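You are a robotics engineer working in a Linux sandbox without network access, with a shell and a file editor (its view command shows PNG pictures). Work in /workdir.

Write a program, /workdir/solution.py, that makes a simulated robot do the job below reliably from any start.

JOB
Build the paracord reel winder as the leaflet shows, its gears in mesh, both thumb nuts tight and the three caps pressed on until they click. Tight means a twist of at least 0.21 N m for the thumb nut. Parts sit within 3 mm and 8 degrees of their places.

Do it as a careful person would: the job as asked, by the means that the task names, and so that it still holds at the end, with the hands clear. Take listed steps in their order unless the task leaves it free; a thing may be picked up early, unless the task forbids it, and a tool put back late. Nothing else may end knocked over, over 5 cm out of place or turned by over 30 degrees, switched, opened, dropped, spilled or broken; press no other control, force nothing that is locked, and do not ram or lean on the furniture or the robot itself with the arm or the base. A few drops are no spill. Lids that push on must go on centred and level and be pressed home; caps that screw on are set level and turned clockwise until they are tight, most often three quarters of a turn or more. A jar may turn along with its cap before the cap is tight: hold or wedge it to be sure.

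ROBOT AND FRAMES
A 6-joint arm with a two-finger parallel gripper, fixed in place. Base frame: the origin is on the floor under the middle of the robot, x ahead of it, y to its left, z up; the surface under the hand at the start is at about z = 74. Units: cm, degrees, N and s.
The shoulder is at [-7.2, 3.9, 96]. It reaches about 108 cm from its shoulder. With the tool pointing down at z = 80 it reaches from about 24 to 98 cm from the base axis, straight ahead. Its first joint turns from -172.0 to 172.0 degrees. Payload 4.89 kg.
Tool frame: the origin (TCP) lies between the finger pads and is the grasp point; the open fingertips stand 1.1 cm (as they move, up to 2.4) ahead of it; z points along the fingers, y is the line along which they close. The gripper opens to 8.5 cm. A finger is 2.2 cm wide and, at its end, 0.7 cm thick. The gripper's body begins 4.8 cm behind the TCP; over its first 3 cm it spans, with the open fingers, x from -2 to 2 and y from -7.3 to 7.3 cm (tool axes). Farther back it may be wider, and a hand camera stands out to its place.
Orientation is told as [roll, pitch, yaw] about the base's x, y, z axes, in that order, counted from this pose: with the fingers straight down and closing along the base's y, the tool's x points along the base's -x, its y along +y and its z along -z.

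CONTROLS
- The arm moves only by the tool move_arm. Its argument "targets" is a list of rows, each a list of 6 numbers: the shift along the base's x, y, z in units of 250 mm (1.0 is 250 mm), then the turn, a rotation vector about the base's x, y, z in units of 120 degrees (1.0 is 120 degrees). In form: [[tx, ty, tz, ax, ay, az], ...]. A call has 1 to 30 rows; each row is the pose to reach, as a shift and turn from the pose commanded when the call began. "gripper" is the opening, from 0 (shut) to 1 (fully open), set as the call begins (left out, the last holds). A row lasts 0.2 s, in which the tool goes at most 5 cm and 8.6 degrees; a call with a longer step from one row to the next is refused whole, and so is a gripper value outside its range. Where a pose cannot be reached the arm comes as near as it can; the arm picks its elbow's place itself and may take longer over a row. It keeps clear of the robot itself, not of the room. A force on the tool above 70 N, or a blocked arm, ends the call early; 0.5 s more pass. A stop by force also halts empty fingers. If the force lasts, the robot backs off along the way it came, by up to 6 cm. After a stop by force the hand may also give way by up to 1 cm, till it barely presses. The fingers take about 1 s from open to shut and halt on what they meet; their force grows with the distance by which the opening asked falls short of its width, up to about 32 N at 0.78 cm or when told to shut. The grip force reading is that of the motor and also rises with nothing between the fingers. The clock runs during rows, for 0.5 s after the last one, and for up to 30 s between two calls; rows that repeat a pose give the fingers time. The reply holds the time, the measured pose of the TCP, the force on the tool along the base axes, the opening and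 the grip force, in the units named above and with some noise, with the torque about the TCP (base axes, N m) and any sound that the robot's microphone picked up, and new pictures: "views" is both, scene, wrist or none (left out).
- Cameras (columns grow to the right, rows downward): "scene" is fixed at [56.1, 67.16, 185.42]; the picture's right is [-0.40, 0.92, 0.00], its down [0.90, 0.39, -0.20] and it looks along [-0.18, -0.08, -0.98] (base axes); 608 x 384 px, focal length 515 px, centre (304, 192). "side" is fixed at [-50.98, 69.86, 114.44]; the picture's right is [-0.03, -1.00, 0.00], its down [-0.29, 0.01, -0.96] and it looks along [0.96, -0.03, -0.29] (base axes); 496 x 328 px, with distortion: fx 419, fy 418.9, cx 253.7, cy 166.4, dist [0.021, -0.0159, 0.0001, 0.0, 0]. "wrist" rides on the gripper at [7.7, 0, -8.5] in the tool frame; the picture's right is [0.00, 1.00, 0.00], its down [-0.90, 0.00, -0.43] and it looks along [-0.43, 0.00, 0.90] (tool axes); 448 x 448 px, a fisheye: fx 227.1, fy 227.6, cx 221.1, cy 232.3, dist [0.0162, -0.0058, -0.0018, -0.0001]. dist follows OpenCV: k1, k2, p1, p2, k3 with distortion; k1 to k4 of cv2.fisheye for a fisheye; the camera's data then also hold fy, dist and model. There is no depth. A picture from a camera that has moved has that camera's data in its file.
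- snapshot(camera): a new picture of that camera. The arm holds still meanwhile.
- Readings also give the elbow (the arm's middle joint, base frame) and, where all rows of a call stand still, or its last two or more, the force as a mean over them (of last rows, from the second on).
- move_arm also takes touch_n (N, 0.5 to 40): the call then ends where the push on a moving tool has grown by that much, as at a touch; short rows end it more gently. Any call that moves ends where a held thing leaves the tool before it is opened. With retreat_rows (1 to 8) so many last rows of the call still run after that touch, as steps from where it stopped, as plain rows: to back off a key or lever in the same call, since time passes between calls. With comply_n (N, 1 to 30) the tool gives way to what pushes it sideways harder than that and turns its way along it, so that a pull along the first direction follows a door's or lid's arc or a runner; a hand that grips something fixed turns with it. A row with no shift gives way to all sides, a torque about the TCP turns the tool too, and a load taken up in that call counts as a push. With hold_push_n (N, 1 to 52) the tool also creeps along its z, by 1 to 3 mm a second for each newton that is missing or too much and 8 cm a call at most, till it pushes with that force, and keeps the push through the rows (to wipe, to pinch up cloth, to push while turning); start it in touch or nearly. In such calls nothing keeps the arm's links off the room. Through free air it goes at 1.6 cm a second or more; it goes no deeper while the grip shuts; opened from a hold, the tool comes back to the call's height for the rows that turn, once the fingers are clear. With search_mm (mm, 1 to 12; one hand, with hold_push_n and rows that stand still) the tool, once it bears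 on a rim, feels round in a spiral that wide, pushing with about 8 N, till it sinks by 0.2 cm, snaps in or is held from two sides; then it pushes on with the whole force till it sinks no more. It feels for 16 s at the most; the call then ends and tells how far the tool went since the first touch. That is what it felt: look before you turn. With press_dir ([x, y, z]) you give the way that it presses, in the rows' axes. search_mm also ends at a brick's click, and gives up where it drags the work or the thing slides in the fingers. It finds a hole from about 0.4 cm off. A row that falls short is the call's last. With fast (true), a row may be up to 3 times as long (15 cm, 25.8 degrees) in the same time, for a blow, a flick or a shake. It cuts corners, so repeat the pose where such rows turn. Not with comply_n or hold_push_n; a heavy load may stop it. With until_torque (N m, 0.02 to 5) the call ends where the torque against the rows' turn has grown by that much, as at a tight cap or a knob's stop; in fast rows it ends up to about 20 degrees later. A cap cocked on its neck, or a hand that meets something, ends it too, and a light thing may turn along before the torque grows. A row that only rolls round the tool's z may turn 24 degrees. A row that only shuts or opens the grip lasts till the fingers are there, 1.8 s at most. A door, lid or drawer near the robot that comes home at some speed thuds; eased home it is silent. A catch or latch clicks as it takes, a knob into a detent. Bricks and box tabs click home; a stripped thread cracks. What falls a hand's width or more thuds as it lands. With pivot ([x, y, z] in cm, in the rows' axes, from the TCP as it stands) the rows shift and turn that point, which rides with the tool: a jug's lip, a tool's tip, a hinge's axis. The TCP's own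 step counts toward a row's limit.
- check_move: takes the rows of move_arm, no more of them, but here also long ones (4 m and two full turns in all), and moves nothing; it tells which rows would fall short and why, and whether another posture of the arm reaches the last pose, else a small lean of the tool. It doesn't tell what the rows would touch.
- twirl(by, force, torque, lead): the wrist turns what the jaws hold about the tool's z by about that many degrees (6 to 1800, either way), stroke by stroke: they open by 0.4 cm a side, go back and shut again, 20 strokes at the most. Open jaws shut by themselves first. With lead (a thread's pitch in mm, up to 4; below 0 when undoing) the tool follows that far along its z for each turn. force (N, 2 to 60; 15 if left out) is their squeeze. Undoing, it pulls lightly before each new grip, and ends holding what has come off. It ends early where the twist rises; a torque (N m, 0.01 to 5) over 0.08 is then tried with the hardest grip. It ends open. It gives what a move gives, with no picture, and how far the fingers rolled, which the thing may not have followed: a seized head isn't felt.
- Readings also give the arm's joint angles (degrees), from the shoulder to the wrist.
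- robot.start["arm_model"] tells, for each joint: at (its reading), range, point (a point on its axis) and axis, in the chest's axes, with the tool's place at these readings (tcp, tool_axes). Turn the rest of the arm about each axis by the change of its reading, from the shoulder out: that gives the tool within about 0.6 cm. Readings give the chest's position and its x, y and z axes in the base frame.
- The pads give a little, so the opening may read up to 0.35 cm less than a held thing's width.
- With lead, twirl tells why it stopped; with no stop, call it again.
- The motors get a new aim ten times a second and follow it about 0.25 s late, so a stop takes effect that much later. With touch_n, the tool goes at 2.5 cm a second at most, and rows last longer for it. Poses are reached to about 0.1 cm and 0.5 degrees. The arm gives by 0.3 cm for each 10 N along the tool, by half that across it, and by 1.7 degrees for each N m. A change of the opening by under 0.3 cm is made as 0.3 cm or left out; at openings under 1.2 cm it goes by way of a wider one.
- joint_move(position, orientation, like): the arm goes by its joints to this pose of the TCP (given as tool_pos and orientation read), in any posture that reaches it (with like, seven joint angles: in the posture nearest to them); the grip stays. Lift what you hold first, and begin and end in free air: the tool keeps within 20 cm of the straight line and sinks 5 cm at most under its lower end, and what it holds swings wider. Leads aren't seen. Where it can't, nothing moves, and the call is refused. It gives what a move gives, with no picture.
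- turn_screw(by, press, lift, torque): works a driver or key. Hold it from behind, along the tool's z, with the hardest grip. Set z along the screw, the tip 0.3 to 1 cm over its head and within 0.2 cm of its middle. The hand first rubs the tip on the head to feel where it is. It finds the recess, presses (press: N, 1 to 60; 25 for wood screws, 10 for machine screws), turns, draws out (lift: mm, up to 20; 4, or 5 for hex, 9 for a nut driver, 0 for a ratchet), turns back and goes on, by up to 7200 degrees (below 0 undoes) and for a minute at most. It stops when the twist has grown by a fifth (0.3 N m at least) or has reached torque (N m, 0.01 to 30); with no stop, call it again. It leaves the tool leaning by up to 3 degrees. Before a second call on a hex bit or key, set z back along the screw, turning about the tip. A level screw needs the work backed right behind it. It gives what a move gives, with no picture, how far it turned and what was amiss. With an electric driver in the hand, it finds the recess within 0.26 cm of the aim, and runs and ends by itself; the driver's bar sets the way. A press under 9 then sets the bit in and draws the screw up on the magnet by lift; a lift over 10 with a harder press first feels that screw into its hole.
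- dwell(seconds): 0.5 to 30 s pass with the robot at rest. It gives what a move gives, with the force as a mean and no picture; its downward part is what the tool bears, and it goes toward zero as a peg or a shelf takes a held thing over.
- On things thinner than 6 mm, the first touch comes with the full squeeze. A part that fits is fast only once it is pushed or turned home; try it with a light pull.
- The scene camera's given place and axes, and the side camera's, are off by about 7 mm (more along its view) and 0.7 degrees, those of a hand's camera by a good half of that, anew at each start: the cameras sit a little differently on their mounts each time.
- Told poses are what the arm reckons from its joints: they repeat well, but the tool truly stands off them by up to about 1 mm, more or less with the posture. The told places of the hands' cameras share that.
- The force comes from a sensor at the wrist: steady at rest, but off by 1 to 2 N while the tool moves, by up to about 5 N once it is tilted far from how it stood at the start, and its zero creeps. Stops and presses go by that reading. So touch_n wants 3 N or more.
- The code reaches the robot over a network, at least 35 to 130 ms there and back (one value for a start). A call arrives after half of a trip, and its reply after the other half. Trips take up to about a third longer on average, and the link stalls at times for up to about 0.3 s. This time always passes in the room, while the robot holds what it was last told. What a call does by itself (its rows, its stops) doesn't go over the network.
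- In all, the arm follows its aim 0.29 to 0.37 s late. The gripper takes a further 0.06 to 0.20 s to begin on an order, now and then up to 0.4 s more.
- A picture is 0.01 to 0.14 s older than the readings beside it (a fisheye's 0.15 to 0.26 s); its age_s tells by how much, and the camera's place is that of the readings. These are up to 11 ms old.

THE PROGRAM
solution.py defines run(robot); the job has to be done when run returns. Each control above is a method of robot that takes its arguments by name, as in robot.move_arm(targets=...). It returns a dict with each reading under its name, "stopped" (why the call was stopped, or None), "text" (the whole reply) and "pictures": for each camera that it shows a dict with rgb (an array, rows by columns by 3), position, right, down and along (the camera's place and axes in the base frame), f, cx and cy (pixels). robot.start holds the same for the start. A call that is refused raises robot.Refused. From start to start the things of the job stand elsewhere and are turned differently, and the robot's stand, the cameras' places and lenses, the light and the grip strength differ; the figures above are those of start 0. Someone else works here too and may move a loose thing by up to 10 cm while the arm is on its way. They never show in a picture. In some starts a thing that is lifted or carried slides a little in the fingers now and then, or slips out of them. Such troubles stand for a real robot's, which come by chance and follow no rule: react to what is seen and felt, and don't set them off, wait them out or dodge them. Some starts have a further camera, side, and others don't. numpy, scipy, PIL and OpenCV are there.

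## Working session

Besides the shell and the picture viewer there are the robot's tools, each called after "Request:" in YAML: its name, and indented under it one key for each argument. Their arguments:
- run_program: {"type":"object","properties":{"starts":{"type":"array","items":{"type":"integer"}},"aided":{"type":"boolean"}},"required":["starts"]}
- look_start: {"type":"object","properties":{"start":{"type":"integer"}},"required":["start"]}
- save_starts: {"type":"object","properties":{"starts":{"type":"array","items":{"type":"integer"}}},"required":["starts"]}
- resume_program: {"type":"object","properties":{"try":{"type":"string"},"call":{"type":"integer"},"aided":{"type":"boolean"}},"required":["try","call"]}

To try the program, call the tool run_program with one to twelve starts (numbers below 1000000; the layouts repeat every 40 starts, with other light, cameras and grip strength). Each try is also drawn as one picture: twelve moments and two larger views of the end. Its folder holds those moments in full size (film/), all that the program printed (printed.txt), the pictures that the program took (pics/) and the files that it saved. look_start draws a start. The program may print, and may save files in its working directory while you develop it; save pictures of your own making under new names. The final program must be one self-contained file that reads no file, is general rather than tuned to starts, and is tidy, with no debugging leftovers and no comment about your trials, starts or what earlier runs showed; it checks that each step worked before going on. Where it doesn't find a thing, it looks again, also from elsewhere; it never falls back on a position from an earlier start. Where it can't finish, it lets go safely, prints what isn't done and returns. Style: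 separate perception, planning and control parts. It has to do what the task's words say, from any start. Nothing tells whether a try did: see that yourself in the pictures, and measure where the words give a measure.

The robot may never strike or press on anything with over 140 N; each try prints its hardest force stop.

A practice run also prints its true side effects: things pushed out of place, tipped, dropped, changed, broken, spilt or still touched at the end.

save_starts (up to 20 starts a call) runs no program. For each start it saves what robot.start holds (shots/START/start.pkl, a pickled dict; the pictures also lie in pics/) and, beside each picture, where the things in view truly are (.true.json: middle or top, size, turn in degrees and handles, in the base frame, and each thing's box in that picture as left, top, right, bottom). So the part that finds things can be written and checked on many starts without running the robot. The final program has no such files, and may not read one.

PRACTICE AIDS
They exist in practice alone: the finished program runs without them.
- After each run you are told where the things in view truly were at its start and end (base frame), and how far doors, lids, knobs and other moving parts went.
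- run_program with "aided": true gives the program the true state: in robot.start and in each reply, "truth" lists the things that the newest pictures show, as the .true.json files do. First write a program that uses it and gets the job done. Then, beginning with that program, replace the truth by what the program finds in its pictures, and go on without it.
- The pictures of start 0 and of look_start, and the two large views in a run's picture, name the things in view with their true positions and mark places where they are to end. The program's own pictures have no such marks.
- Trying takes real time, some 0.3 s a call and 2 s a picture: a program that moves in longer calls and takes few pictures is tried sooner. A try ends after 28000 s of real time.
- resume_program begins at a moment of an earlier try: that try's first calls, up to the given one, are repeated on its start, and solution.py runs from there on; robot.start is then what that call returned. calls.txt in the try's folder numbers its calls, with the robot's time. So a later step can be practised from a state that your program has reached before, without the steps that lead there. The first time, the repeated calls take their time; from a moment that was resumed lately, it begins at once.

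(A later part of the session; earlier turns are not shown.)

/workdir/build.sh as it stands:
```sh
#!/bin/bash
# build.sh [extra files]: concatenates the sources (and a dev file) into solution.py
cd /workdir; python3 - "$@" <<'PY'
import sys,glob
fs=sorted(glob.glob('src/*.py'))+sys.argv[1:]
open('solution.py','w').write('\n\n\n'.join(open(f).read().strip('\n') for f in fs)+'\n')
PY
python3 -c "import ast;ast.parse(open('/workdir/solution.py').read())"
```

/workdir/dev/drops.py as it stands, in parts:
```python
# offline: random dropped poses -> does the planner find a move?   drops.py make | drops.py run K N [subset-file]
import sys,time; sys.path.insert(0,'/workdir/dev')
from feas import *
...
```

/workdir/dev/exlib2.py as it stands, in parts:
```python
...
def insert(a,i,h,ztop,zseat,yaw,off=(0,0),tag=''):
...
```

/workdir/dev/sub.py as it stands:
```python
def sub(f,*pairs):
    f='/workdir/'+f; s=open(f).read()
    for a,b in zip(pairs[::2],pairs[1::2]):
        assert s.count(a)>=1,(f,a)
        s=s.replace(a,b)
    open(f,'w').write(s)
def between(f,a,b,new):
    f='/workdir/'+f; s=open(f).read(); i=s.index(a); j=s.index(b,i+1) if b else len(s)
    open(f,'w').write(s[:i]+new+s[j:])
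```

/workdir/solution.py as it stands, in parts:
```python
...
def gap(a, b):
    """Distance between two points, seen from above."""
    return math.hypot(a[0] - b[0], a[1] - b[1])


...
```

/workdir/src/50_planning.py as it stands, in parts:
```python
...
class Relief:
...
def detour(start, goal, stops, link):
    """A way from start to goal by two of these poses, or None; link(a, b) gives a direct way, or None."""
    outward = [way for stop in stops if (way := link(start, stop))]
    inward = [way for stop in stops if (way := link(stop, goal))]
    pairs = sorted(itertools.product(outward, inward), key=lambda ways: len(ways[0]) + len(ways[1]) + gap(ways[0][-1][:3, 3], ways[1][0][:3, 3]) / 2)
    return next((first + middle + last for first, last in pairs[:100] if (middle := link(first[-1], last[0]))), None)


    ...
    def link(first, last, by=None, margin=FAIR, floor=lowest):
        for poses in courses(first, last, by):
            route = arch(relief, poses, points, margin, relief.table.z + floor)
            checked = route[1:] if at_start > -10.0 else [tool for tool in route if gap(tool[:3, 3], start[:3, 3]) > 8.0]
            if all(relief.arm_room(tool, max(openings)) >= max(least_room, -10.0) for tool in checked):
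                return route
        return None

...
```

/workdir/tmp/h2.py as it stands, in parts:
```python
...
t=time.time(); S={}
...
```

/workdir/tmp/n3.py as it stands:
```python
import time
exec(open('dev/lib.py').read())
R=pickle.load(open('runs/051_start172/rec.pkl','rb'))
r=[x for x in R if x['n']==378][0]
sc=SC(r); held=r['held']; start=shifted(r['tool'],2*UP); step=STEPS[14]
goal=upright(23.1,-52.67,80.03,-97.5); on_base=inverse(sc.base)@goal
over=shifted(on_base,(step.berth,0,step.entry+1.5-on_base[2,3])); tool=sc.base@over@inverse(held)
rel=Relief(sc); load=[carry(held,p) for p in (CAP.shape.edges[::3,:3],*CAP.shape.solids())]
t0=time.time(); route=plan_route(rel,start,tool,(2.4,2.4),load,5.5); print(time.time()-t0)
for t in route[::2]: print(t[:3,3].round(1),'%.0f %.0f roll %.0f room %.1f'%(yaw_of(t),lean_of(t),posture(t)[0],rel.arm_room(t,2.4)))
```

Request:
run_program:
  starts: [170,178,172,180,181,182,183,184,185,186]

```text
start 170: the program ran to its end; ended at 1004 s after 399 calls; force stops 0; side effects: none; picture: runs/053_start170/film.png
truly, at the start (base frame, cm): winder base middle [48.0, 54.8, 79.4], turned -45.0 degrees; shaft bush middle [8.2, 67.7, 74.4], turned -92.0 degrees; large gear middle [32.8, 84.8, 76.3], turned 34.0 degrees; shaft bush middle [25.6, 50.2, 74.4], turned -163.0 degrees; middle gear middle [26.1, 62.2, 75.2], turned 160.0 degrees; shaft bush middle [41.6, 72.4, 74.4], turned -103.0 degrees; small gear middle [25.5, 74.4, 76.3], turned 80.0 degrees; pillar middle [29.1, 69.4, 75.7], turned -156.0 degrees; pillar middle [34.5, 56.6, 75.7], turned 125.0 degrees; bridge plate middle [39.3, 44.2, 75.6], turned -45.0 degrees; crank middle [67.0, 25.4, 76.0], turned 55.0 degrees; winder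 reel middle [77.2, 22.8, 76.0], turned -46.0 degrees; cord guide middle [81.9, 37.8, 78.9], turned -69.0 degrees; shaft cap middle [60.4, 28.9, 74.7], turned 40.0 degrees; shaft cap middle [65.1, 43.6, 74.7], turned -71.0 degrees; shaft cap middle [70.7, 16.1, 74.7], turned -169.0 degrees
truly, at the end (base frame, cm): winder base middle [48.0, 54.8, 79.4], turned -45.0 degrees; shaft bush middle [50.1, 52.7, 75.8], turned -90.0 degrees; large gear middle [42.8, 60.1, 78.6], turned 45.0 degrees; shaft bush middle [46.9, 55.9, 75.8], turned -160.0 degrees; middle gear middle [46.9, 55.9, 77.5], turned 165.0 degrees; shaft bush middle [42.8, 60.1, 75.8], turned -100.0 degrees; small gear middle [50.1, 52.7, 78.6], turned 44.0 degrees; pillar middle [38.9, 64.1, 77.1], turned -152.0 degrees; pillar middle [54.6, 48.1, 77.1], turned 130.0 degrees; bridge plate middle [46.8, 56.1, 79.2], turned -46.0 degrees; crank middle [41.7, 58.9, 81.8], turned 45.0 degrees; winder reel middle [50.1, 52.7, 81.8], turned -45.0 degrees; cord guide middle [57.4, 45.2, 78.8], turned -45.0 degrees; shaft cap middle [46.9, 55.9, 80.7], turned 33.0 degrees; shaft cap middle [42.8, 60.1, 82.1], turned -67.0 degrees; shaft cap middle [50.1, 52.7, 84.7], turned 157.0 degrees
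grip 20.6 done 17 sim 1004 real 723 calls 399 rub_round; rub_round; rub_round

start 178: the program ran to its end; ended at 1099 s after 433 calls; force stops 0; side effects: none; picture: runs/053_start178/film.png
truly, at the start (base frame, cm): winder base middle [74.9, 10.0, 79.4], turned -86.0 degrees; shaft bush middle [68.8, 46.5, 74.4], turned -1.0 degrees; large gear middle [62.5, 23.4, 76.3], turned -75.0 degrees; shaft bush middle [48.8, 25.5, 74.4], turned 90.0 degrees; middle gear middle [86.3, 49.1, 75.2], turned 135.0 degrees; shaft bush middle [74.7, 32.8, 74.4], turned 169.0 degrees; small gear middle [61.0, 35.1, 76.3], turned -86.0 degrees; pillar middle [62.3, 41.6, 75.7], turned -38.0 degrees; pillar middle [70.4, 33.5, 75.7], turned -109.0 degrees; bridge plate middle [52.6, 9.1, 75.6], turned -96.0 degrees; crank middle [62.1, 3.8, 76.0], turned -71.0 degrees; winder reel middle [53.3, -17.8, 76.0], turned -29.0 degrees; cord guide middle [86.9, -26.7, 78.9], turned -118.0 degrees; shaft cap middle [51.8, -8.1, 74.7], turned 76.0 degrees; shaft cap middle [61.4, 11.9, 74.7], turned -119.0 degrees; shaft cap middle [76.6, -17.8, 74.7], turned -117.0 degrees
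truly, at the end (base frame, cm): winder base middle [74.9, 10.0, 79.4], turned -87.0 degrees; shaft bush middle [74.5, 17.3, 75.8], turned 3.0 degrees; large gear middle [74.5, 17.4, 78.6], turned -87.0 degrees; shaft bush middle [74.8, 11.6, 75.8], turned 91.0 degrees; middle gear middle [74.8, 11.6, 77.5], turned 144.0 degrees; shaft bush middle [75.0, 7.0, 75.8], turned 172.0 degrees; small gear middle [75.1, 7.0, 78.6], turned -87.0 degrees; pillar middle [75.5, 0.6, 77.1], turned -34.0 degrees; pillar middle [74.1, 23.0, 77.1], turned -106.0 degrees; bridge plate middle [74.8, 11.8, 79.2], turned -87.0 degrees; crank middle [72.8, 17.2, 81.8], turned 3.0 degrees; winder reel middle [75.1, 7.1, 81.8], turned 4.0 degrees; cord guide middle [75.8, -3.4, 78.8], turned -87.0 degrees; shaft cap middle [75.1, 7.0, 84.7], turned 79.0 degrees; shaft cap middle [74.4, 17.4, 82.1], turned -116.0 degrees; shaft cap middle [74.8, 11.6, 80.7], turned -114.0 degrees
grip 42.8 done 17 sim 1099 real 790 calls 433 part has slipped#95; middle0; cord guide has slid in fingers#398; set_down; cord88

start 172: the program ran to its end; ended at 1201 s after 452 calls; force stops 0; side effects: none; picture: runs/053_start172/film.png
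truly, at the start (base frame, cm): winder base middle [24.4, -51.9, 79.4], turned 32.0 degrees; shaft bush middle [63.0, -29.7, 74.4], turned -164.0 degrees; large gear middle [39.8, -26.7, 76.3], turned 47.0 degrees; shaft bush middle [52.1, -12.4, 74.4], turned -18.0 degrees; middle gear middle [47.0, -18.9, 75.2], turned 48.0 degrees; shaft bush middle [25.4, -22.7, 74.4], turned -112.0 degrees; small gear middle [38.7, -16.3, 76.3], turned 130.0 degrees; pillar middle [31.2, -20.2, 75.7], turned -6.0 degrees; pillar middle [48.5, -41.1, 75.7], turned 105.0 degrees; bridge plate middle [20.5, -37.0, 75.6], turned -129.0 degrees; crank middle [4.8, -46.1, 76.0], turned 151.0 degrees; winder reel middle [6.5, -68.8, 76.0], turned 1.0 degrees; cord guide middle [18.2, -83.6, 78.9], turned -161.0 degrees; shaft cap middle [-1.1, -61.6, 74.7], turned 101.0 degrees; shaft cap middle [0.0, -55.7, 74.7], turned -81.0 degrees; shaft cap middle [-5.6, -57.4, 74.7], turned -162.0 degrees
truly, at the end (base frame, cm): winder base middle [24.4, -51.9, 79.4], turned 32.0 degrees; shaft bush middle [23.1, -52.7, 75.8], turned -161.0 degrees; large gear middle [18.2, -55.8, 78.6], turned 33.0 degrees; shaft bush middle [18.2, -55.9, 75.8], turned -15.0 degrees; middle gear middle [23.1, -52.7, 77.5], turned 42.0 degrees; shaft bush middle [27.0, -50.3, 75.8], turned -112.0 degrees; small gear middle [27.0, -50.3, 78.6], turned 122.0 degrees; pillar middle [32.5, -46.8, 77.1], turned -3.0 degrees; pillar middle [13.5, -58.8, 77.1], turned 107.0 degrees; bridge plate middle [23.0, -52.8, 79.2], turned 32.0 degrees; crank middle [19.2, -57.1, 81.8], turned 123.0 degrees; winder reel middle [26.9, -50.3, 81.8], turned 34.0 degrees; cord guide middle [35.8, -44.6, 78.8], turned -149.0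 degrees; shaft cap middle [18.2, -55.8, 82.1], turned 101.0 degrees; shaft cap middle [23.1, -52.7, 80.7], turned -68.0 degrees; shaft cap middle [27.0, -50.3, 84.7], turned -160.0 degrees
grip 27.9 done 17 sim 1201 real 884 calls 452 feel_round; feel_round; bridge plate does not go into its place#164; set_down; bridge0; there is no way for arm#392; set_down; cap0

start 180: the program ran to its end; ended at 1017 s after 391 calls; force stops 0; side effects: none; picture: runs/053_start180/film.png
truly, at the start (base frame, cm): winder base middle [44.8, 52.1, 79.4], turned -50.0 degrees; shaft bush middle [9.6, 77.0, 74.4], turned -141.0 degrees; large gear middle [34.0, 83.7, 76.3], turned -140.0 degrees; shaft bush middle [29.6, 73.7, 74.4], turned 82.0 degrees; middle gear middle [17.4, 73.0, 75.2], turned 29.0 degrees; shaft bush middle [27.7, 66.7, 74.4], turned 153.0 degrees; small gear middle [9.5, 65.8, 76.3], turned 7.0 degrees; pillar middle [22.4, 48.4, 75.7], turned 29.0 degrees; pillar middle [36.6, 72.2, 75.7], turned 50.0 degrees; bridge plate middle [31.5, 48.7, 75.6], turned -41.0 degrees; crank middle [51.3, 29.2, 76.0], turned -47.0 degrees; winder reel middle [71.4, 23.3, 76.0], turned 89.0 degrees; cord guide middle [69.4, 35.5, 78.9], turned -51.0 degrees; shaft cap middle [45.0, 32.5, 74.7], turned 138.0 degrees; shaft cap middle [53.9, 21.7, 74.7], turned 118.0 degrees; shaft cap middle [73.1, 41.0, 74.7], turned -130.0 degrees
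truly, at the end (base frame, cm): winder base middle [44.8, 52.1, 79.4], turned -50.0 degrees; shaft bush middle [46.8, 49.9, 75.8], turned -149.0 degrees; large gear middle [40.1, 57.7, 78.6], turned -140.0 degrees; shaft bush middle [43.9, 53.3, 75.8], turned 81.0 degrees; middle gear middle [43.9, 53.3, 77.5], turned 20.0 degrees; shaft bush middle [40.1, 57.7, 75.8], turned 153.0 degrees; small gear middle [46.8, 49.8, 78.6], turned 40.0 degrees; pillar middle [51.0, 44.9, 77.1], turned 29.0 degrees; pillar middle [36.5, 62.0, 77.1], turned 51.0 degrees; bridge plate middle [43.7, 53.4, 79.2], turned -50.0 degrees; crank middle [38.9, 56.7, 81.8], turned 40.0 degrees; winder reel middle [46.8, 49.8, 81.8], turned 131.0 degrees; cord guide middle [53.6, 41.9, 78.8], turned -50.0 degrees; shaft cap middle [43.8, 53.3, 80.7], turned 141.0 degrees; shaft cap middle [40.1, 57.7, 82.1], turned 118.0 degrees; shaft cap middle [46.8, 49.8, 84.7], turned -110.0 degrees
grip 30.1 done 17 sim 1017 real 703 calls 391

start 181: the program ran to its end; ended at 1436 s after 529 calls; force stops 0; side effects: none; picture: runs/053_start181/film.png
truly, at the start (base frame, cm): winder base middle [42.4, 52.9, 79.4], turned -54.0 degrees; shaft bush middle [28.0, 92.9, 74.4], turned 107.0 degrees; large gear middle [18.7, 75.8, 76.3], turned -125.0 degrees; shaft bush middle [12.6, 61.8, 74.4], turned -144.0 degrees; middle gear middle [37.4, 89.8, 75.2], turned 37.0 degrees; shaft bush middle [19.7, 59.5, 74.4], turned -72.0 degrees; small gear middle [29.9, 80.1, 76.3], turned -126.0 degrees; pillar middle [24.5, 66.4, 75.7], turned -55.0 degrees; pillar middle [32.4, 70.1, 75.7], turned -19.0 degrees; bridge plate middle [31.6, 46.3, 75.6], turned -42.0 degrees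; crank middle [59.3, 19.4, 76.0], turned 74.0 degrees; winder reel middle [55.0, 31.7, 76.0], turned 163.0 degrees; cord guide middle [68.2, 38.2, 78.9], turned -61.0 degrees; shaft cap middle [45.8, 24.2, 74.7], turned 74.0 degrees; shaft cap middle [65.5, 29.0, 74.7], turned -136.0 degrees; shaft cap middle [73.9, 34.6, 74.7], turned 119.0 degrees
truly, at the end (base frame, cm): winder base middle [42.4, 52.8, 79.4], turned -54.0 degrees; shaft bush middle [44.1, 50.5, 75.8], turned 117.0 degrees; large gear middle [38.0, 58.8, 78.6], turned -144.0 degrees; shaft bush middle [41.4, 54.1, 75.8], turned -148.0 degrees; middle gear middle [41.4, 54.1, 77.5], turned 16.0 degrees; shaft bush middle [38.0, 58.8, 75.8], turned -76.0 degrees; small gear middle [44.2, 50.5, 78.6], turned -144.0 degrees; pillar middle [34.7, 63.3, 77.1], turned -59.0 degrees; pillar middle [47.9, 45.3, 77.1], turned -24.0 degrees; bridge plate middle [41.4, 54.3, 79.2], turned -54.0 degrees; crank middle [36.7, 57.8, 81.8], turned 36.0 degrees; winder reel middle [44.2, 50.5, 81.8], turned 126.0 degrees; cord guide middle [50.3, 42.1, 78.8], turned -54.0 degrees; shaft cap middle [38.0, 58.8, 82.1], turned 70.0 degrees; shaft cap middle [41.4, 54.1, 80.7], turned -140.0 degrees; shaft cap middle [44.1, 50.4, 84.7], turned -15.0 degrees
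grip 28.7 done 17 sim 1436 real 1002 calls 529 bush has slid in fingers#70; set_down; bush0; part has slipped#386; cap180; set_down; cap90; set_down; cap0

start 182: the program ran to its end; ended at 1252 s after 471 calls; force stops 0; side effects: none; picture: runs/053_start182/film.png
truly, at the start (base frame, cm): winder base middle [53.0, 57.8, 79.4], turned -51.0 degrees; shaft bush middle [29.0, 55.2, 74.4], turned 133.0 degrees; large gear middle [31.7, 69.3, 76.3], turned -29.0 degrees; shaft bush middle [44.5, 51.8, 74.4], turned 170.0 degrees; middle gear middle [31.4, 87.0, 75.2], turned 73.0 degrees; shaft bush middle [26.8, 64.8, 74.4], turned -149.0 degrees; small gear middle [23.4, 59.1, 76.3], turned -50.0 degrees; pillar middle [26.3, 76.3, 75.7], turned 73.0 degrees; pillar middle [40.8, 73.2, 75.7], turned -16.0 degrees; bridge plate middle [41.6, 42.1, 75.6], turned -45.0 degrees; crank middle [54.7, 29.0, 76.0], turned -133.0 degrees; winder reel middle [68.0, 39.3, 76.0], turned -69.0 degrees; cord guide middle [81.5, 43.3, 78.9], turned -79.0 degrees; shaft cap middle [33.3, 59.4, 74.7], turned -100.0 degrees; shaft cap middle [49.9, 43.5, 74.7], turned -145.0 degrees; shaft cap middle [65.9, 27.0, 74.7], turned 162.0 degrees
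truly, at the end (base frame, cm): winder base middle [53.1, 57.8, 79.4], turned -51.0 degrees; shaft bush middle [48.5, 63.6, 75.8], turned 125.0 degrees; large gear middle [48.5, 63.5, 78.6], turned -51.0 degrees; shaft bush middle [52.0, 59.0, 75.8], turned 168.0 degrees; middle gear middle [52.1, 59.1, 77.5], turned 79.0 degrees; shaft bush middle [54.9, 55.5, 75.8], turned -154.0 degrees; small gear middle [55.0, 55.5, 78.6], turned -47.0 degrees; pillar middle [44.9, 67.9, 77.1], turned 73.0 degrees; pillar middle [59.0, 50.4, 77.1], turned -10.0 degrees; bridge plate middle [52.0, 59.2, 79.2], turned -51.0 degrees; crank middle [47.2, 62.5, 81.8], turned 39.0 degrees; winder reel middle [55.0, 55.5, 81.8], turned -51.0 degrees; cord guide middle [61.5, 47.3, 78.8], turned -45.0 degrees; shaft cap middle [52.1, 59.1, 80.7], turned -106.0 degrees; shaft cap middle [48.4, 63.5, 82.1], turned -146.0 degrees; shaft cap middle [54.9, 55.5, 84.7], turned 162.0 degrees
grip 21.5 done 17 sim 1252 real 929 calls 471 part has slipped#43; bush0; rub_round; part has slipped#403; cord93; set_down; cord93; peck

start 183: the program ran to its end; ended at 1133 s after 441 calls; force stops 0; side effects: none; picture: runs/053_start183/film.png
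truly, at the start (base frame, cm): winder base middle [58.7, 61.1, 79.4], turned -42.0 degrees; shaft bush middle [27.6, 82.1, 74.4], turned 107.0 degrees; large gear middle [27.1, 70.9, 76.3], turned -150.0 degrees; shaft bush middle [42.0, 70.9, 74.4], turned -63.0 degrees; middle gear middle [38.7, 83.9, 75.2], turned -104.0 degrees; shaft bush middle [27.1, 89.0, 74.4], turned -104.0 degrees; small gear middle [18.5, 76.4, 76.3], turned 142.0 degrees; pillar middle [36.5, 96.4, 75.7], turned 0.0 degrees; pillar middle [9.5, 76.1, 75.7], turned 156.0 degrees; bridge plate middle [41.5, 58.8, 75.6], turned -46.0 degrees; crank middle [67.4, 34.5, 76.0], turned 113.0 degrees; winder reel middle [58.9, 40.9, 76.0], turned 99.0 degrees; cord guide middle [83.3, 37.6, 78.9], turned -18.0 degrees; shaft cap middle [69.9, 40.7, 74.7], turned 165.0 degrees; shaft cap middle [80.2, 30.5, 74.7], turned -5.0 degrees; shaft cap middle [91.2, 53.7, 74.7], turned -152.0 degrees
truly, at the end (base frame, cm): winder base middle [58.7, 61.1, 79.4], turned -42.0 degrees; shaft bush middle [53.3, 66.0, 75.8], turned 104.0 degrees; large gear middle [53.2, 66.1, 78.6], turned -132.0 degrees; shaft bush middle [57.5, 62.1, 75.8], turned -65.0 degrees; middle gear middle [57.5, 62.2, 77.5], turned -112.0 degrees; shaft bush middle [60.9, 59.1, 75.8], turned -99.0 degrees; small gear middle [60.9, 59.1, 78.6], turned 138.0 degrees; pillar middle [65.7, 54.7, 77.1], turned -2.0 degrees; pillar middle [49.1, 69.9, 77.1], turned 153.0 degrees; bridge plate middle [57.4, 62.3, 79.2], turned -42.0 degrees; crank middle [52.2, 64.8, 81.8], turned 48.0 degrees; winder reel middle [60.9, 59.1, 81.8], turned 139.0 degrees; cord guide middle [68.6, 52.1, 78.8], turned -42.0 degrees; shaft cap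 middle [53.2, 66.0, 82.1], turned 162.0 degrees; shaft cap middle [57.5, 62.1, 80.7], turned -28.0 degrees; shaft cap middle [60.9, 59.1, 84.7], turned -155.0 degrees
grip 31.8 done 17 sim 1133 real 782 calls 441 part has slipped#72; bush0; fingers did not close on small gear as p#102; small0; part has slipped#123; middle0

start 184: the program ran to its end; ended at 1153 s after 439 calls; force stops 0; side effects: none; picture: runs/053_start184/film.png
truly, at the start (base frame, cm): winder base middle [48.9, 68.3, 79.4], turned -47.0 degrees; shaft bush middle [21.7, 84.6, 74.4], turned -129.0 degrees; large gear middle [30.9, 82.1, 76.3], turned -37.0 degrees; shaft bush middle [25.4, 88.4, 74.4], turned 31.0 degrees; middle gear middle [10.7, 82.9, 75.2], turned 26.0 degrees; shaft bush middle [18.9, 65.9, 74.4], turned 64.0 degrees; small gear middle [39.7, 64.1, 76.3], turned -62.0 degrees; pillar middle [25.2, 75.2, 75.7], turned 113.0 degrees; pillar middle [31.0, 71.9, 75.7], turned 123.0 degrees; bridge plate middle [36.3, 55.9, 75.6], turned -48.0 degrees; crank middle [58.6, 32.9, 76.0], turned 109.0 degrees; winder reel middle [75.8, 48.5, 76.0], turned 117.0 degrees; cord guide middle [63.3, 44.2, 78.9], turned -50.0 degrees; shaft cap middle [73.3, 35.5, 74.7], turned -116.0 degrees; shaft cap middle [62.6, 53.7, 74.7], turned 10.0 degrees; shaft cap middle [47.6, 39.5, 74.7], turned -148.0 degrees
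truly, at the end (base frame, cm): winder base middle [48.8, 68.5, 79.4], turned -47.0 degrees; shaft bush middle [47.8, 69.6, 75.8], turned -126.0 degrees; large gear middle [43.8, 73.9, 78.6], turned -48.0 degrees; shaft bush middle [50.9, 66.3, 75.8], turned 39.0 degrees; middle gear middle [47.8, 69.6, 77.5], turned 26.0 degrees; shaft bush middle [43.8, 73.9, 75.8], turned 65.0 degrees; small gear middle [50.9, 66.3, 78.6], turned -51.0 degrees; pillar middle [40.0, 77.9, 77.1], turned 116.0 degrees; pillar middle [55.3, 61.6, 77.1], turned 126.0 degrees; bridge plate middle [47.7, 69.7, 79.2], turned -47.0 degrees; crank middle [42.6, 72.8, 81.8], turned 42.0 degrees; winder reel middle [50.9, 66.3, 81.8], turned 130.0 degrees; cord guide middle [57.9, 58.6, 78.8], turned -48.0 degrees; shaft cap middle [50.8, 66.3, 84.7], turned -113.0 degrees; shaft cap middle [47.7, 69.6, 80.7], turned 12.0 degrees; shaft cap middle [43.8, 73.8, 82.1], turned -145.0 degrees
grip 38.9 done 17 sim 1153 real 851 calls 439 part has slipped#328; crank90; set_down; crank0

start 185: the program ran to its end; ended at 959 s after 387 calls; force stops 0; side effects: none; picture: runs/053_start185/film.png
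truly, at the start (base frame, cm): winder base middle [39.3, 64.1, 79.4], turned -38.0 degrees; shaft bush middle [7.6, 69.2, 74.4], turned 32.0 degrees; large gear middle [11.0, 79.1, 76.3], turned 64.0 degrees; shaft bush middle [27.6, 81.1, 74.4], turned -81.0 degrees; middle gear middle [24.1, 87.0, 75.2], turned 35.0 degrees; shaft bush middle [22.4, 78.6, 74.4], turned -125.0 degrees; small gear middle [21.4, 66.9, 76.3], turned -57.0 degrees; pillar middle [30.0, 57.4, 75.7], turned -106.0 degrees; pillar middle [17.0, 52.1, 75.7], turned 37.0 degrees; bridge plate middle [29.0, 47.5, 75.6], turned -44.0 degrees; crank middle [36.1, 52.0, 76.0], turned -74.0 degrees; winder reel middle [56.2, 24.8, 76.0], turned 15.0 degrees; cord guide middle [74.9, 43.8, 78.9], turned -17.0 degrees; shaft cap middle [48.0, 32.7, 74.7], turned 139.0 degrees; shaft cap middle [46.5, 38.3, 74.7], turned 173.0 degrees; shaft cap middle [71.3, 37.1, 74.7], turned 104.0 degrees
truly, at the end (base frame, cm): winder base middle [39.3, 64.1, 79.4], turned -38.0 degrees; shaft bush middle [38.0, 65.1, 75.8], turned 35.0 degrees; large gear middle [33.4, 68.6, 78.6], turned 53.0 degrees; shaft bush middle [33.4, 68.6, 75.8], turned -79.0 degrees; middle gear middle [38.1, 65.1, 77.5], turned 32.0 degrees; shaft bush middle [41.6, 62.3, 75.8], turned -121.0 degrees; small gear middle [41.6, 62.3, 78.6], turned -38.0 degrees; pillar middle [29.1, 72.0, 77.1], turned -104.0 degrees; pillar middle [46.8, 58.4, 77.1], turned 30.0 degrees; bridge plate middle [37.9, 65.2, 79.2], turned -38.0 degrees; crank middle [32.4, 67.3, 81.8], turned 53.0 degrees; winder reel middle [41.7, 62.3, 81.8], turned 53.0 degrees; cord guide middle [50.0, 55.9, 78.8], turned -38.0 degrees; shaft cap middle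 [38.0, 65.1, 80.7], turned 141.0 degrees; shaft cap middle [33.4, 68.6, 82.1], turned 175.0 degrees; shaft cap middle [41.6, 62.3, 84.7], turned 107.0 degrees
grip 35.5 done 17 sim 959 real 663 calls 387

start 186: the program ran to its end; ended at 999 s after 392 calls; force stops 0; side effects: none; picture: runs/053_start186/film.png
truly, at the start (base frame, cm): winder base middle [35.5, 64.0, 79.4], turned -48.0 degrees; shaft bush middle [-1.3, 76.7, 74.4], turned -79.0 degrees; large gear middle [18.9, 78.9, 76.3], turned 129.0 degrees; shaft bush middle [20.1, 49.2, 74.4], turned -40.0 degrees; middle gear middle [15.3, 90.0, 75.2], turned -60.0 degrees; shaft bush middle [31.4, 96.0, 74.4], turned -120.0 degrees; small gear middle [7.9, 83.3, 76.3], turned 159.0 degrees; pillar middle [24.7, 83.9, 75.7], turned -69.0 degrees; pillar middle [12.1, 71.4, 75.7], turned -150.0 degrees; bridge plate middle [23.6, 53.8, 75.6], turned -44.0 degrees; crank middle [51.7, 49.8, 76.0], turned -28.0 degrees; winder reel middle [49.8, 38.2, 76.0], turned -61.0 degrees; cord guide middle [71.8, 48.2, 78.9], turned -70.0 degrees; shaft cap middle [59.8, 36.4, 74.7], turned -87.0 degrees; shaft cap middle [68.1, 36.3, 74.7], turned -177.0 degrees; shaft cap middle [45.3, 45.0, 74.7], turned 23.0 degrees
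truly, at the end (base frame, cm): winder base middle [35.5, 64.1, 79.4], turned -48.0 degrees; shaft bush middle [30.6, 69.6, 75.8], turned -77.0 degrees; large gear middle [30.6, 69.6, 78.6], turned 132.0 degrees; shaft bush middle [34.4, 65.3, 75.8], turned -18.0 degrees; middle gear middle [34.5, 65.2, 77.5], turned -58.0 degrees; shaft bush middle [37.4, 61.8, 75.8], turned -107.0 degrees; small gear middle [37.5, 61.8, 78.6], turned 130.0 degrees; pillar middle [26.8, 73.7, 77.1], turned -67.0 degrees; pillar middle [41.8, 57.0, 77.1], turned -148.0 degrees; bridge plate middle [34.3, 65.4, 79.2], turned -48.0 degrees; crank middle [29.4, 68.5, 81.8], turned 42.0 degrees; winder reel middle [37.5, 61.8, 81.8], turned -48.0 degrees; cord guide middle [44.4, 54.1, 78.8], turned -49.0 degrees; shaft cap middle [34.4, 65.2, 80.7], turned -95.0 degrees; shaft cap middle [37.5, 61.8, 84.7], turned 176.0 degrees; shaft cap middle [30.6, 69.5, 82.1], turned 25.0 degrees
grip 21.0 done 17 sim 999 real 710 calls 392 rub_round; rub_round
```

```bash
cd /workdir; awk '/complete \(pillar@9/{f=1} /complete \(bridge/{print; exit} f' runs/053_start172/log.txt | grep -v "find_\|recognise\|wiggle  " | cut -c1-150; echo; grep -B8 -A6 "no way" runs/053_start172/log.txt | cut -c1-150; echo; tail -22 runs/053_start182/log.txt | cut -c1-150
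```

```text
   complete (pillar@9.4) -> None t377 #140 F-0.3 w2.79  
   plan_move  -> (bridge plate[ 20.58 -36.94  75.23]/-129.4,G[c0.0 lean0 yaw-129 o6.0],R[c0.3 [ 23.02 -52.82  78.83]/32.6],True)  
   aim_at  -> True t383 #142 F0.0 w5.96  
   fit_held  -> [-0.05  0.03  1.55]/-0.2  
   take  -> None t392 #146 F-1.8 w4.00  foot[ 4.68 14.67  3.14] 
   fit_held  -> [-0.02 -0.    1.55]/-0.2  
   refit_base  -> [ 24.45 -51.83  74.03]/32.7  
   hover  -> [ 22.97 -52.78  78.83]/32.7 t401 #149 F0.0 w4.00  foot[-1.73 -0.   12.35] 
   sink (6.52,10.00,0.20) -> False t411 #152 F1.9 w4.00 S foot[-1.76 -0.04  5.15] 
   wiggle ([ 22.99 -52.82  79.18],1.50) -> None t417 #153 F5.9 w4.00  foot[-1.78 -0.02  5.14] 
   sink (0.49,10.00,0.20) -> False t419 #154 F15.7 w4.00 S foot[-1.78 -0.02  5.14] 
   wiggle ([ 22.96 -52.81  79.17],1.50) -> None t425 #155 F2.0 w4.00  foot[-1.8   0.    5.14] 
   sink (0.49,10.00,0.20) -> False t427 #156 F1.6 w4.00 S foot[-1.79 -0.05  5.14] 
   give_way () -> None t429 #157 F6.6 w4.00  foot[-1.79 -0.07  5.14] 
   sink (0.49,10.00,0.20) -> False t430 #158 F2.4 w4.00 S foot[-1.79 -0.07  5.14] 
   STOP stopped in row 10: it sank and bears again, or is held from two sides; the commanded pose is now the measured  #159 [0.16, -0.1, 0.02]
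   feel_round () -> None t436 #159 F6.2 w4.00 S foot[-1.9   0.07  5.15] 
   sink (0.50,10.00,0.20) -> False t438 #160 F12.1 w4.00 S foot[-1.9   0.07  5.15] 
   give_way () -> None t440 #161 F6.7 w4.00  foot[-1.89  0.06  5.14] 
   sink (0.49,10.00,0.20) -> False t441 #162 F2.0 w4.00 S foot[-1.89  0.06  5.15] 
   STOP stopped in row 10: it sank and bears again, or is held from two sides; the commanded pose is now the measured  #163 [0.01, 0.06, -0.02]
   feel_round () -> None t446 #163 F5.8 w4.00 S foot[-1.72 -0.07  5.11] 
   sink (0.46,10.00,0.20) -> False t447 #164 F1.5 w4.00 S foot[-1.72 -0.07  5.11] 
  ! lower the bridge plate does not go into its place #164
   doubt  -> None t447 #164 F1.5 w4.00 S foot[-1.72 -0.07  5.11] 
   sink (3.05,5.00,0.30) -> True t463 #169 F3.4 w4.00  foot[26.42  6.25  1.1 ] 
   set_down  -> None t468 #172 F1.2 w5.04  
   get_free  -> None t468 #172 F1.2 w5.04  (22s)
   search (bridge plate[ 43.3  -32.28  75.21]/-159.8/t5,bridge plate@-1.8) -> bridge plate[ 43.32 -32.34  74.03]/-159.6 t508 #182 F0.0 w8.50  (49s)
   plan_move  -> (bridge plate[ 43.32 -32.34  74.03]/-159.6,G[c0.4 lean0 yaw20 o6.0],R[c4.3 [ 22.97 -52.78  78.83]/32.7],True)  
   aim_at  -> True t523 #184 F0.0 w6.05  
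   fit_held  -> [0.04 0.02 2.21]/-179.8  
   take  -> None t531 #188 F-1.5 w4.00  foot[26.42  6.23  2.05] 
   fit_held  -> [0.09 0.02 2.21]/-179.8  
   refit_base  -> [ 24.46 -51.8   74.03]/32.3  
   hover  -> [ 22.98 -52.73  78.83]/32.3 t541 #191 F0.0 w4.00  foot[-1.73  0.02 12.4 ] 
   sink (6.53,10.00,0.20) -> False t550 #193 F1.0 w4.00 S foot[-1.78 -0.04  5.59] 
   wiggle ([ 22.98 -52.78  79.62],1.50) -> None t556 #194 F4.6 w4.00  foot[-1.76 -0.06  4.8 ] 
   sink (0.15,10.00,0.20) -> True t557 #195 F6.9 w4.00  foot[-1.76 -0.06  4.8 ] 
   lower  -> None t557 #195 F6.9 w4.00  foot[-1.76 -0.06  4.8 ] 
   is_seated  -> True  
   sink (2.75,15.00,0.15) -> False t573 #201 F1.6 w0.00 S 
   touch  -> -0.07 t573 #201 F1.6 w0.00 S 
   sink (2.75,15.00,0.15) -> False t583 #205 F0.7 w0.00 S 
   touch  -> -0.07 t583 #205 F0.7 w0.00 S 
   seat_plate  -> None t585 #206 F-1.1 w0.00  
   complete (bridge plate@-1.8) -> None t585 #206 F-1.1 w0.00  (199s)

   lower  -> None t1022 #383 F3.4 w2.35  foot[-7.39 -0.    7.52] 
   heard snap #384
   sink (0.80,16.00,0.10) -> False t1024 #384 F1.1 w2.35 S foot[-7.37  0.01  7.38] 
   complete (cap@-7.4) -> None t1028 #386 F0.0 w3.41  (25s)
   plan_move  -> (cap[ -0.01 -55.74  74.03]/-0.0,G[c5.0 lean-40 yaw-70 o4.4],R[c6.8 [ 23.17 -52.73  80.04]/-77.4],True)  
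   aim_at  -> True t1034 #388 F0.0 w4.36  
   fit_held  -> [-1.07  0.09  2.78]/-64.4/t140  
   take  -> None t1042 #392 F-0.5 w2.35  foot[-22.68   9.85   1.99] 
  ! hover there is no way for the arm #392
   doubt  -> None t1042 #392 F-0.5 w2.35  foot[-22.68   9.85   1.99] 
   sink (3.05,5.00,0.30) -> True t1056 #396 F2.8 w2.35  foot[-26.29  -5.55   0.33] 
   set_down  -> None t1059 #398 F-0.4 w3.41  
   get_free  -> None t1059 #398 F-0.4 w3.41  
   find_fallen  -> (30.36,cap[  5.22 -70.66  74.03]/-0.0)  
   find_fallen  -> (118.89,cap[  5.25 -70.66  74.03]/-0.0)  

   plan_move  -> (cord guide[27.81 55.61 74.93]/58.3/t93,G[c5.3 lean-50 yaw58 o2.9],R[c4.5 [61.44 47.38 74.47]/128.9],True)  
   aim_at  -> True t1194 #449 F0.0 w2.94  
   fit_held  -> [ 1.93 -0.01  4.81]/0.0/t137  
   take  -> None t1202 #453 F-1.0 w0.96  foot[-14.12 -20.81   2.85] 
   fit_held  -> [ 2.18 -0.01  4.58]/0.0/t137  
   refit_base  -> [53.03 57.76 74.05]/-51.1  
   hover  -> [61.46 47.31 74.47]/128.9 t1208 #454 F0.0 w0.96  foot[13.75  0.03  2.83] 
   sink (1.35,5.00,0.08) -> False t1212 #456 F1.7 w0.96 S foot[13.4   0.02  1.56] 
   wiggle ([61.46 47.35 75.6 ],20) -> None t1218 #457 F4.3 w0.96  foot[13.41  0.05  1.52] 
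   wiggle  -> None t1218 #457 F4.3 w0.96  foot[13.41  0.05  1.52] 
   sink (1.25,5.00,0.08) -> False t1220 #458 F1.6 w0.96 S foot[13.4   0.07  1.51] 
   peck  -> None t1222 #460 F0.1 w0.96  foot[13.43 -0.04  1.61] 
   sink (1.34,5.00,0.08) -> False t1225 #461 F0.9 w0.96 S foot[13.45  0.    1.23] 
   wiggle ([61.48 47.3  75.28],20) -> None t1231 #462 F2.8 w0.99  foot[13.45 -0.01  0.26] 
   wiggle  -> None t1231 #462 F2.8 w0.99  foot[13.45 -0.01  0.26] 
   sink (-0.01,5.00,0.08) -> True t1232 #463 F2.8 w0.99  foot[13.46 -0.01  0.26] 
   lower  -> None t1232 #463 F2.8 w0.99  foot[13.46 -0.01  0.26] (34s)
   sink (2.54,8.00,0.15) -> False t1246 #468 F1.5 w0.00 S 
   touch  -> -0.10 t1246 #468 F1.5 w0.00 S 
   seat_guide  -> None t1248 #469 F0.0 w0.00  
   complete (cord guide@13.4) -> None t1248 #469 F0.0 w0.00  (209s)
   withdraw  -> None t1252 #471 F0.0 w8.50  
```

```bash
cd /workdir && python3 - <<'E'
import sys; sys.path.insert(0,'/workdir/dev')
from sub import sub,between
sub('src/50_planning.py',
'''    outward = [way for stop in stops if (way := link(start, stop))]
    inward = [way for stop in stops if (way := link(stop, goal))]
    pairs = sorted(itertools.product(outward, inward), key=lambda ways: len(ways[0]) + len(ways[1]) + gap(ways[0][-1][:3, 3], ways[1][0][:3, 3]) / 2)
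    return next((first + middle + last for first, last in pairs[:100] if (middle := link(first[-1], last[0]))), None)
''','''    def length(ways):
        first, last = ways
        return len(first) + gap(first[-1][:3, 3], last[0][:3, 3]) / 2 + len(last)

    outward = [way for stop in stops if (way := link(start, stop))]
    inward = [way for stop in stops if (way := link(stop, goal))]
    for first, last in sorted(itertools.product(outward, inward), key=length)[:100]:
        if middle := link(first[-1], last[0]):
            return first + middle + last
    return None
''')
E
OMP_NUM_THREADS=1 python3 tmp/n3.py | sed -n '1,3p;$p'; ./build.sh; cp -r src bak/src_054; cp solution.py bak/final_054.py; awk 'length>145' solution.py | wc -l; grep -n -i "open(\|pickle\|truth\|aided\|print(" solution.py; python3 - <<'E'
import ast,re
s=open('/workdir/solution.py').read(); t=ast.parse(s)
names=[n.name for n in ast.walk(t) if isinstance(n,(ast.FunctionDef,ast.ClassDef))]+[x.id for n in t.body if isinstance(n,ast.Assign) for tg in n.targets for x in ast.walk(tg) if isinstance(x,ast.Name)]
print('unused:',[n for n in set(names) if len(re.findall(r'\b'+n+r'\b',s))<2])
E
```

```text
2.345872640609741
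[ -5.1 -58.   78.8] 130 35 roll 133 room 8.5
[ -3.7 -58.5  82.4] 124 39 roll 141 room 7.6
[ 21.6 -53.6  85.2] 33 35 roll -138 room 17.6
0
2559:        print(f"Stopped because {reason}. Not fitted: {', '.join(left)}.")
unused: ['__add__', '__post_init__']
```

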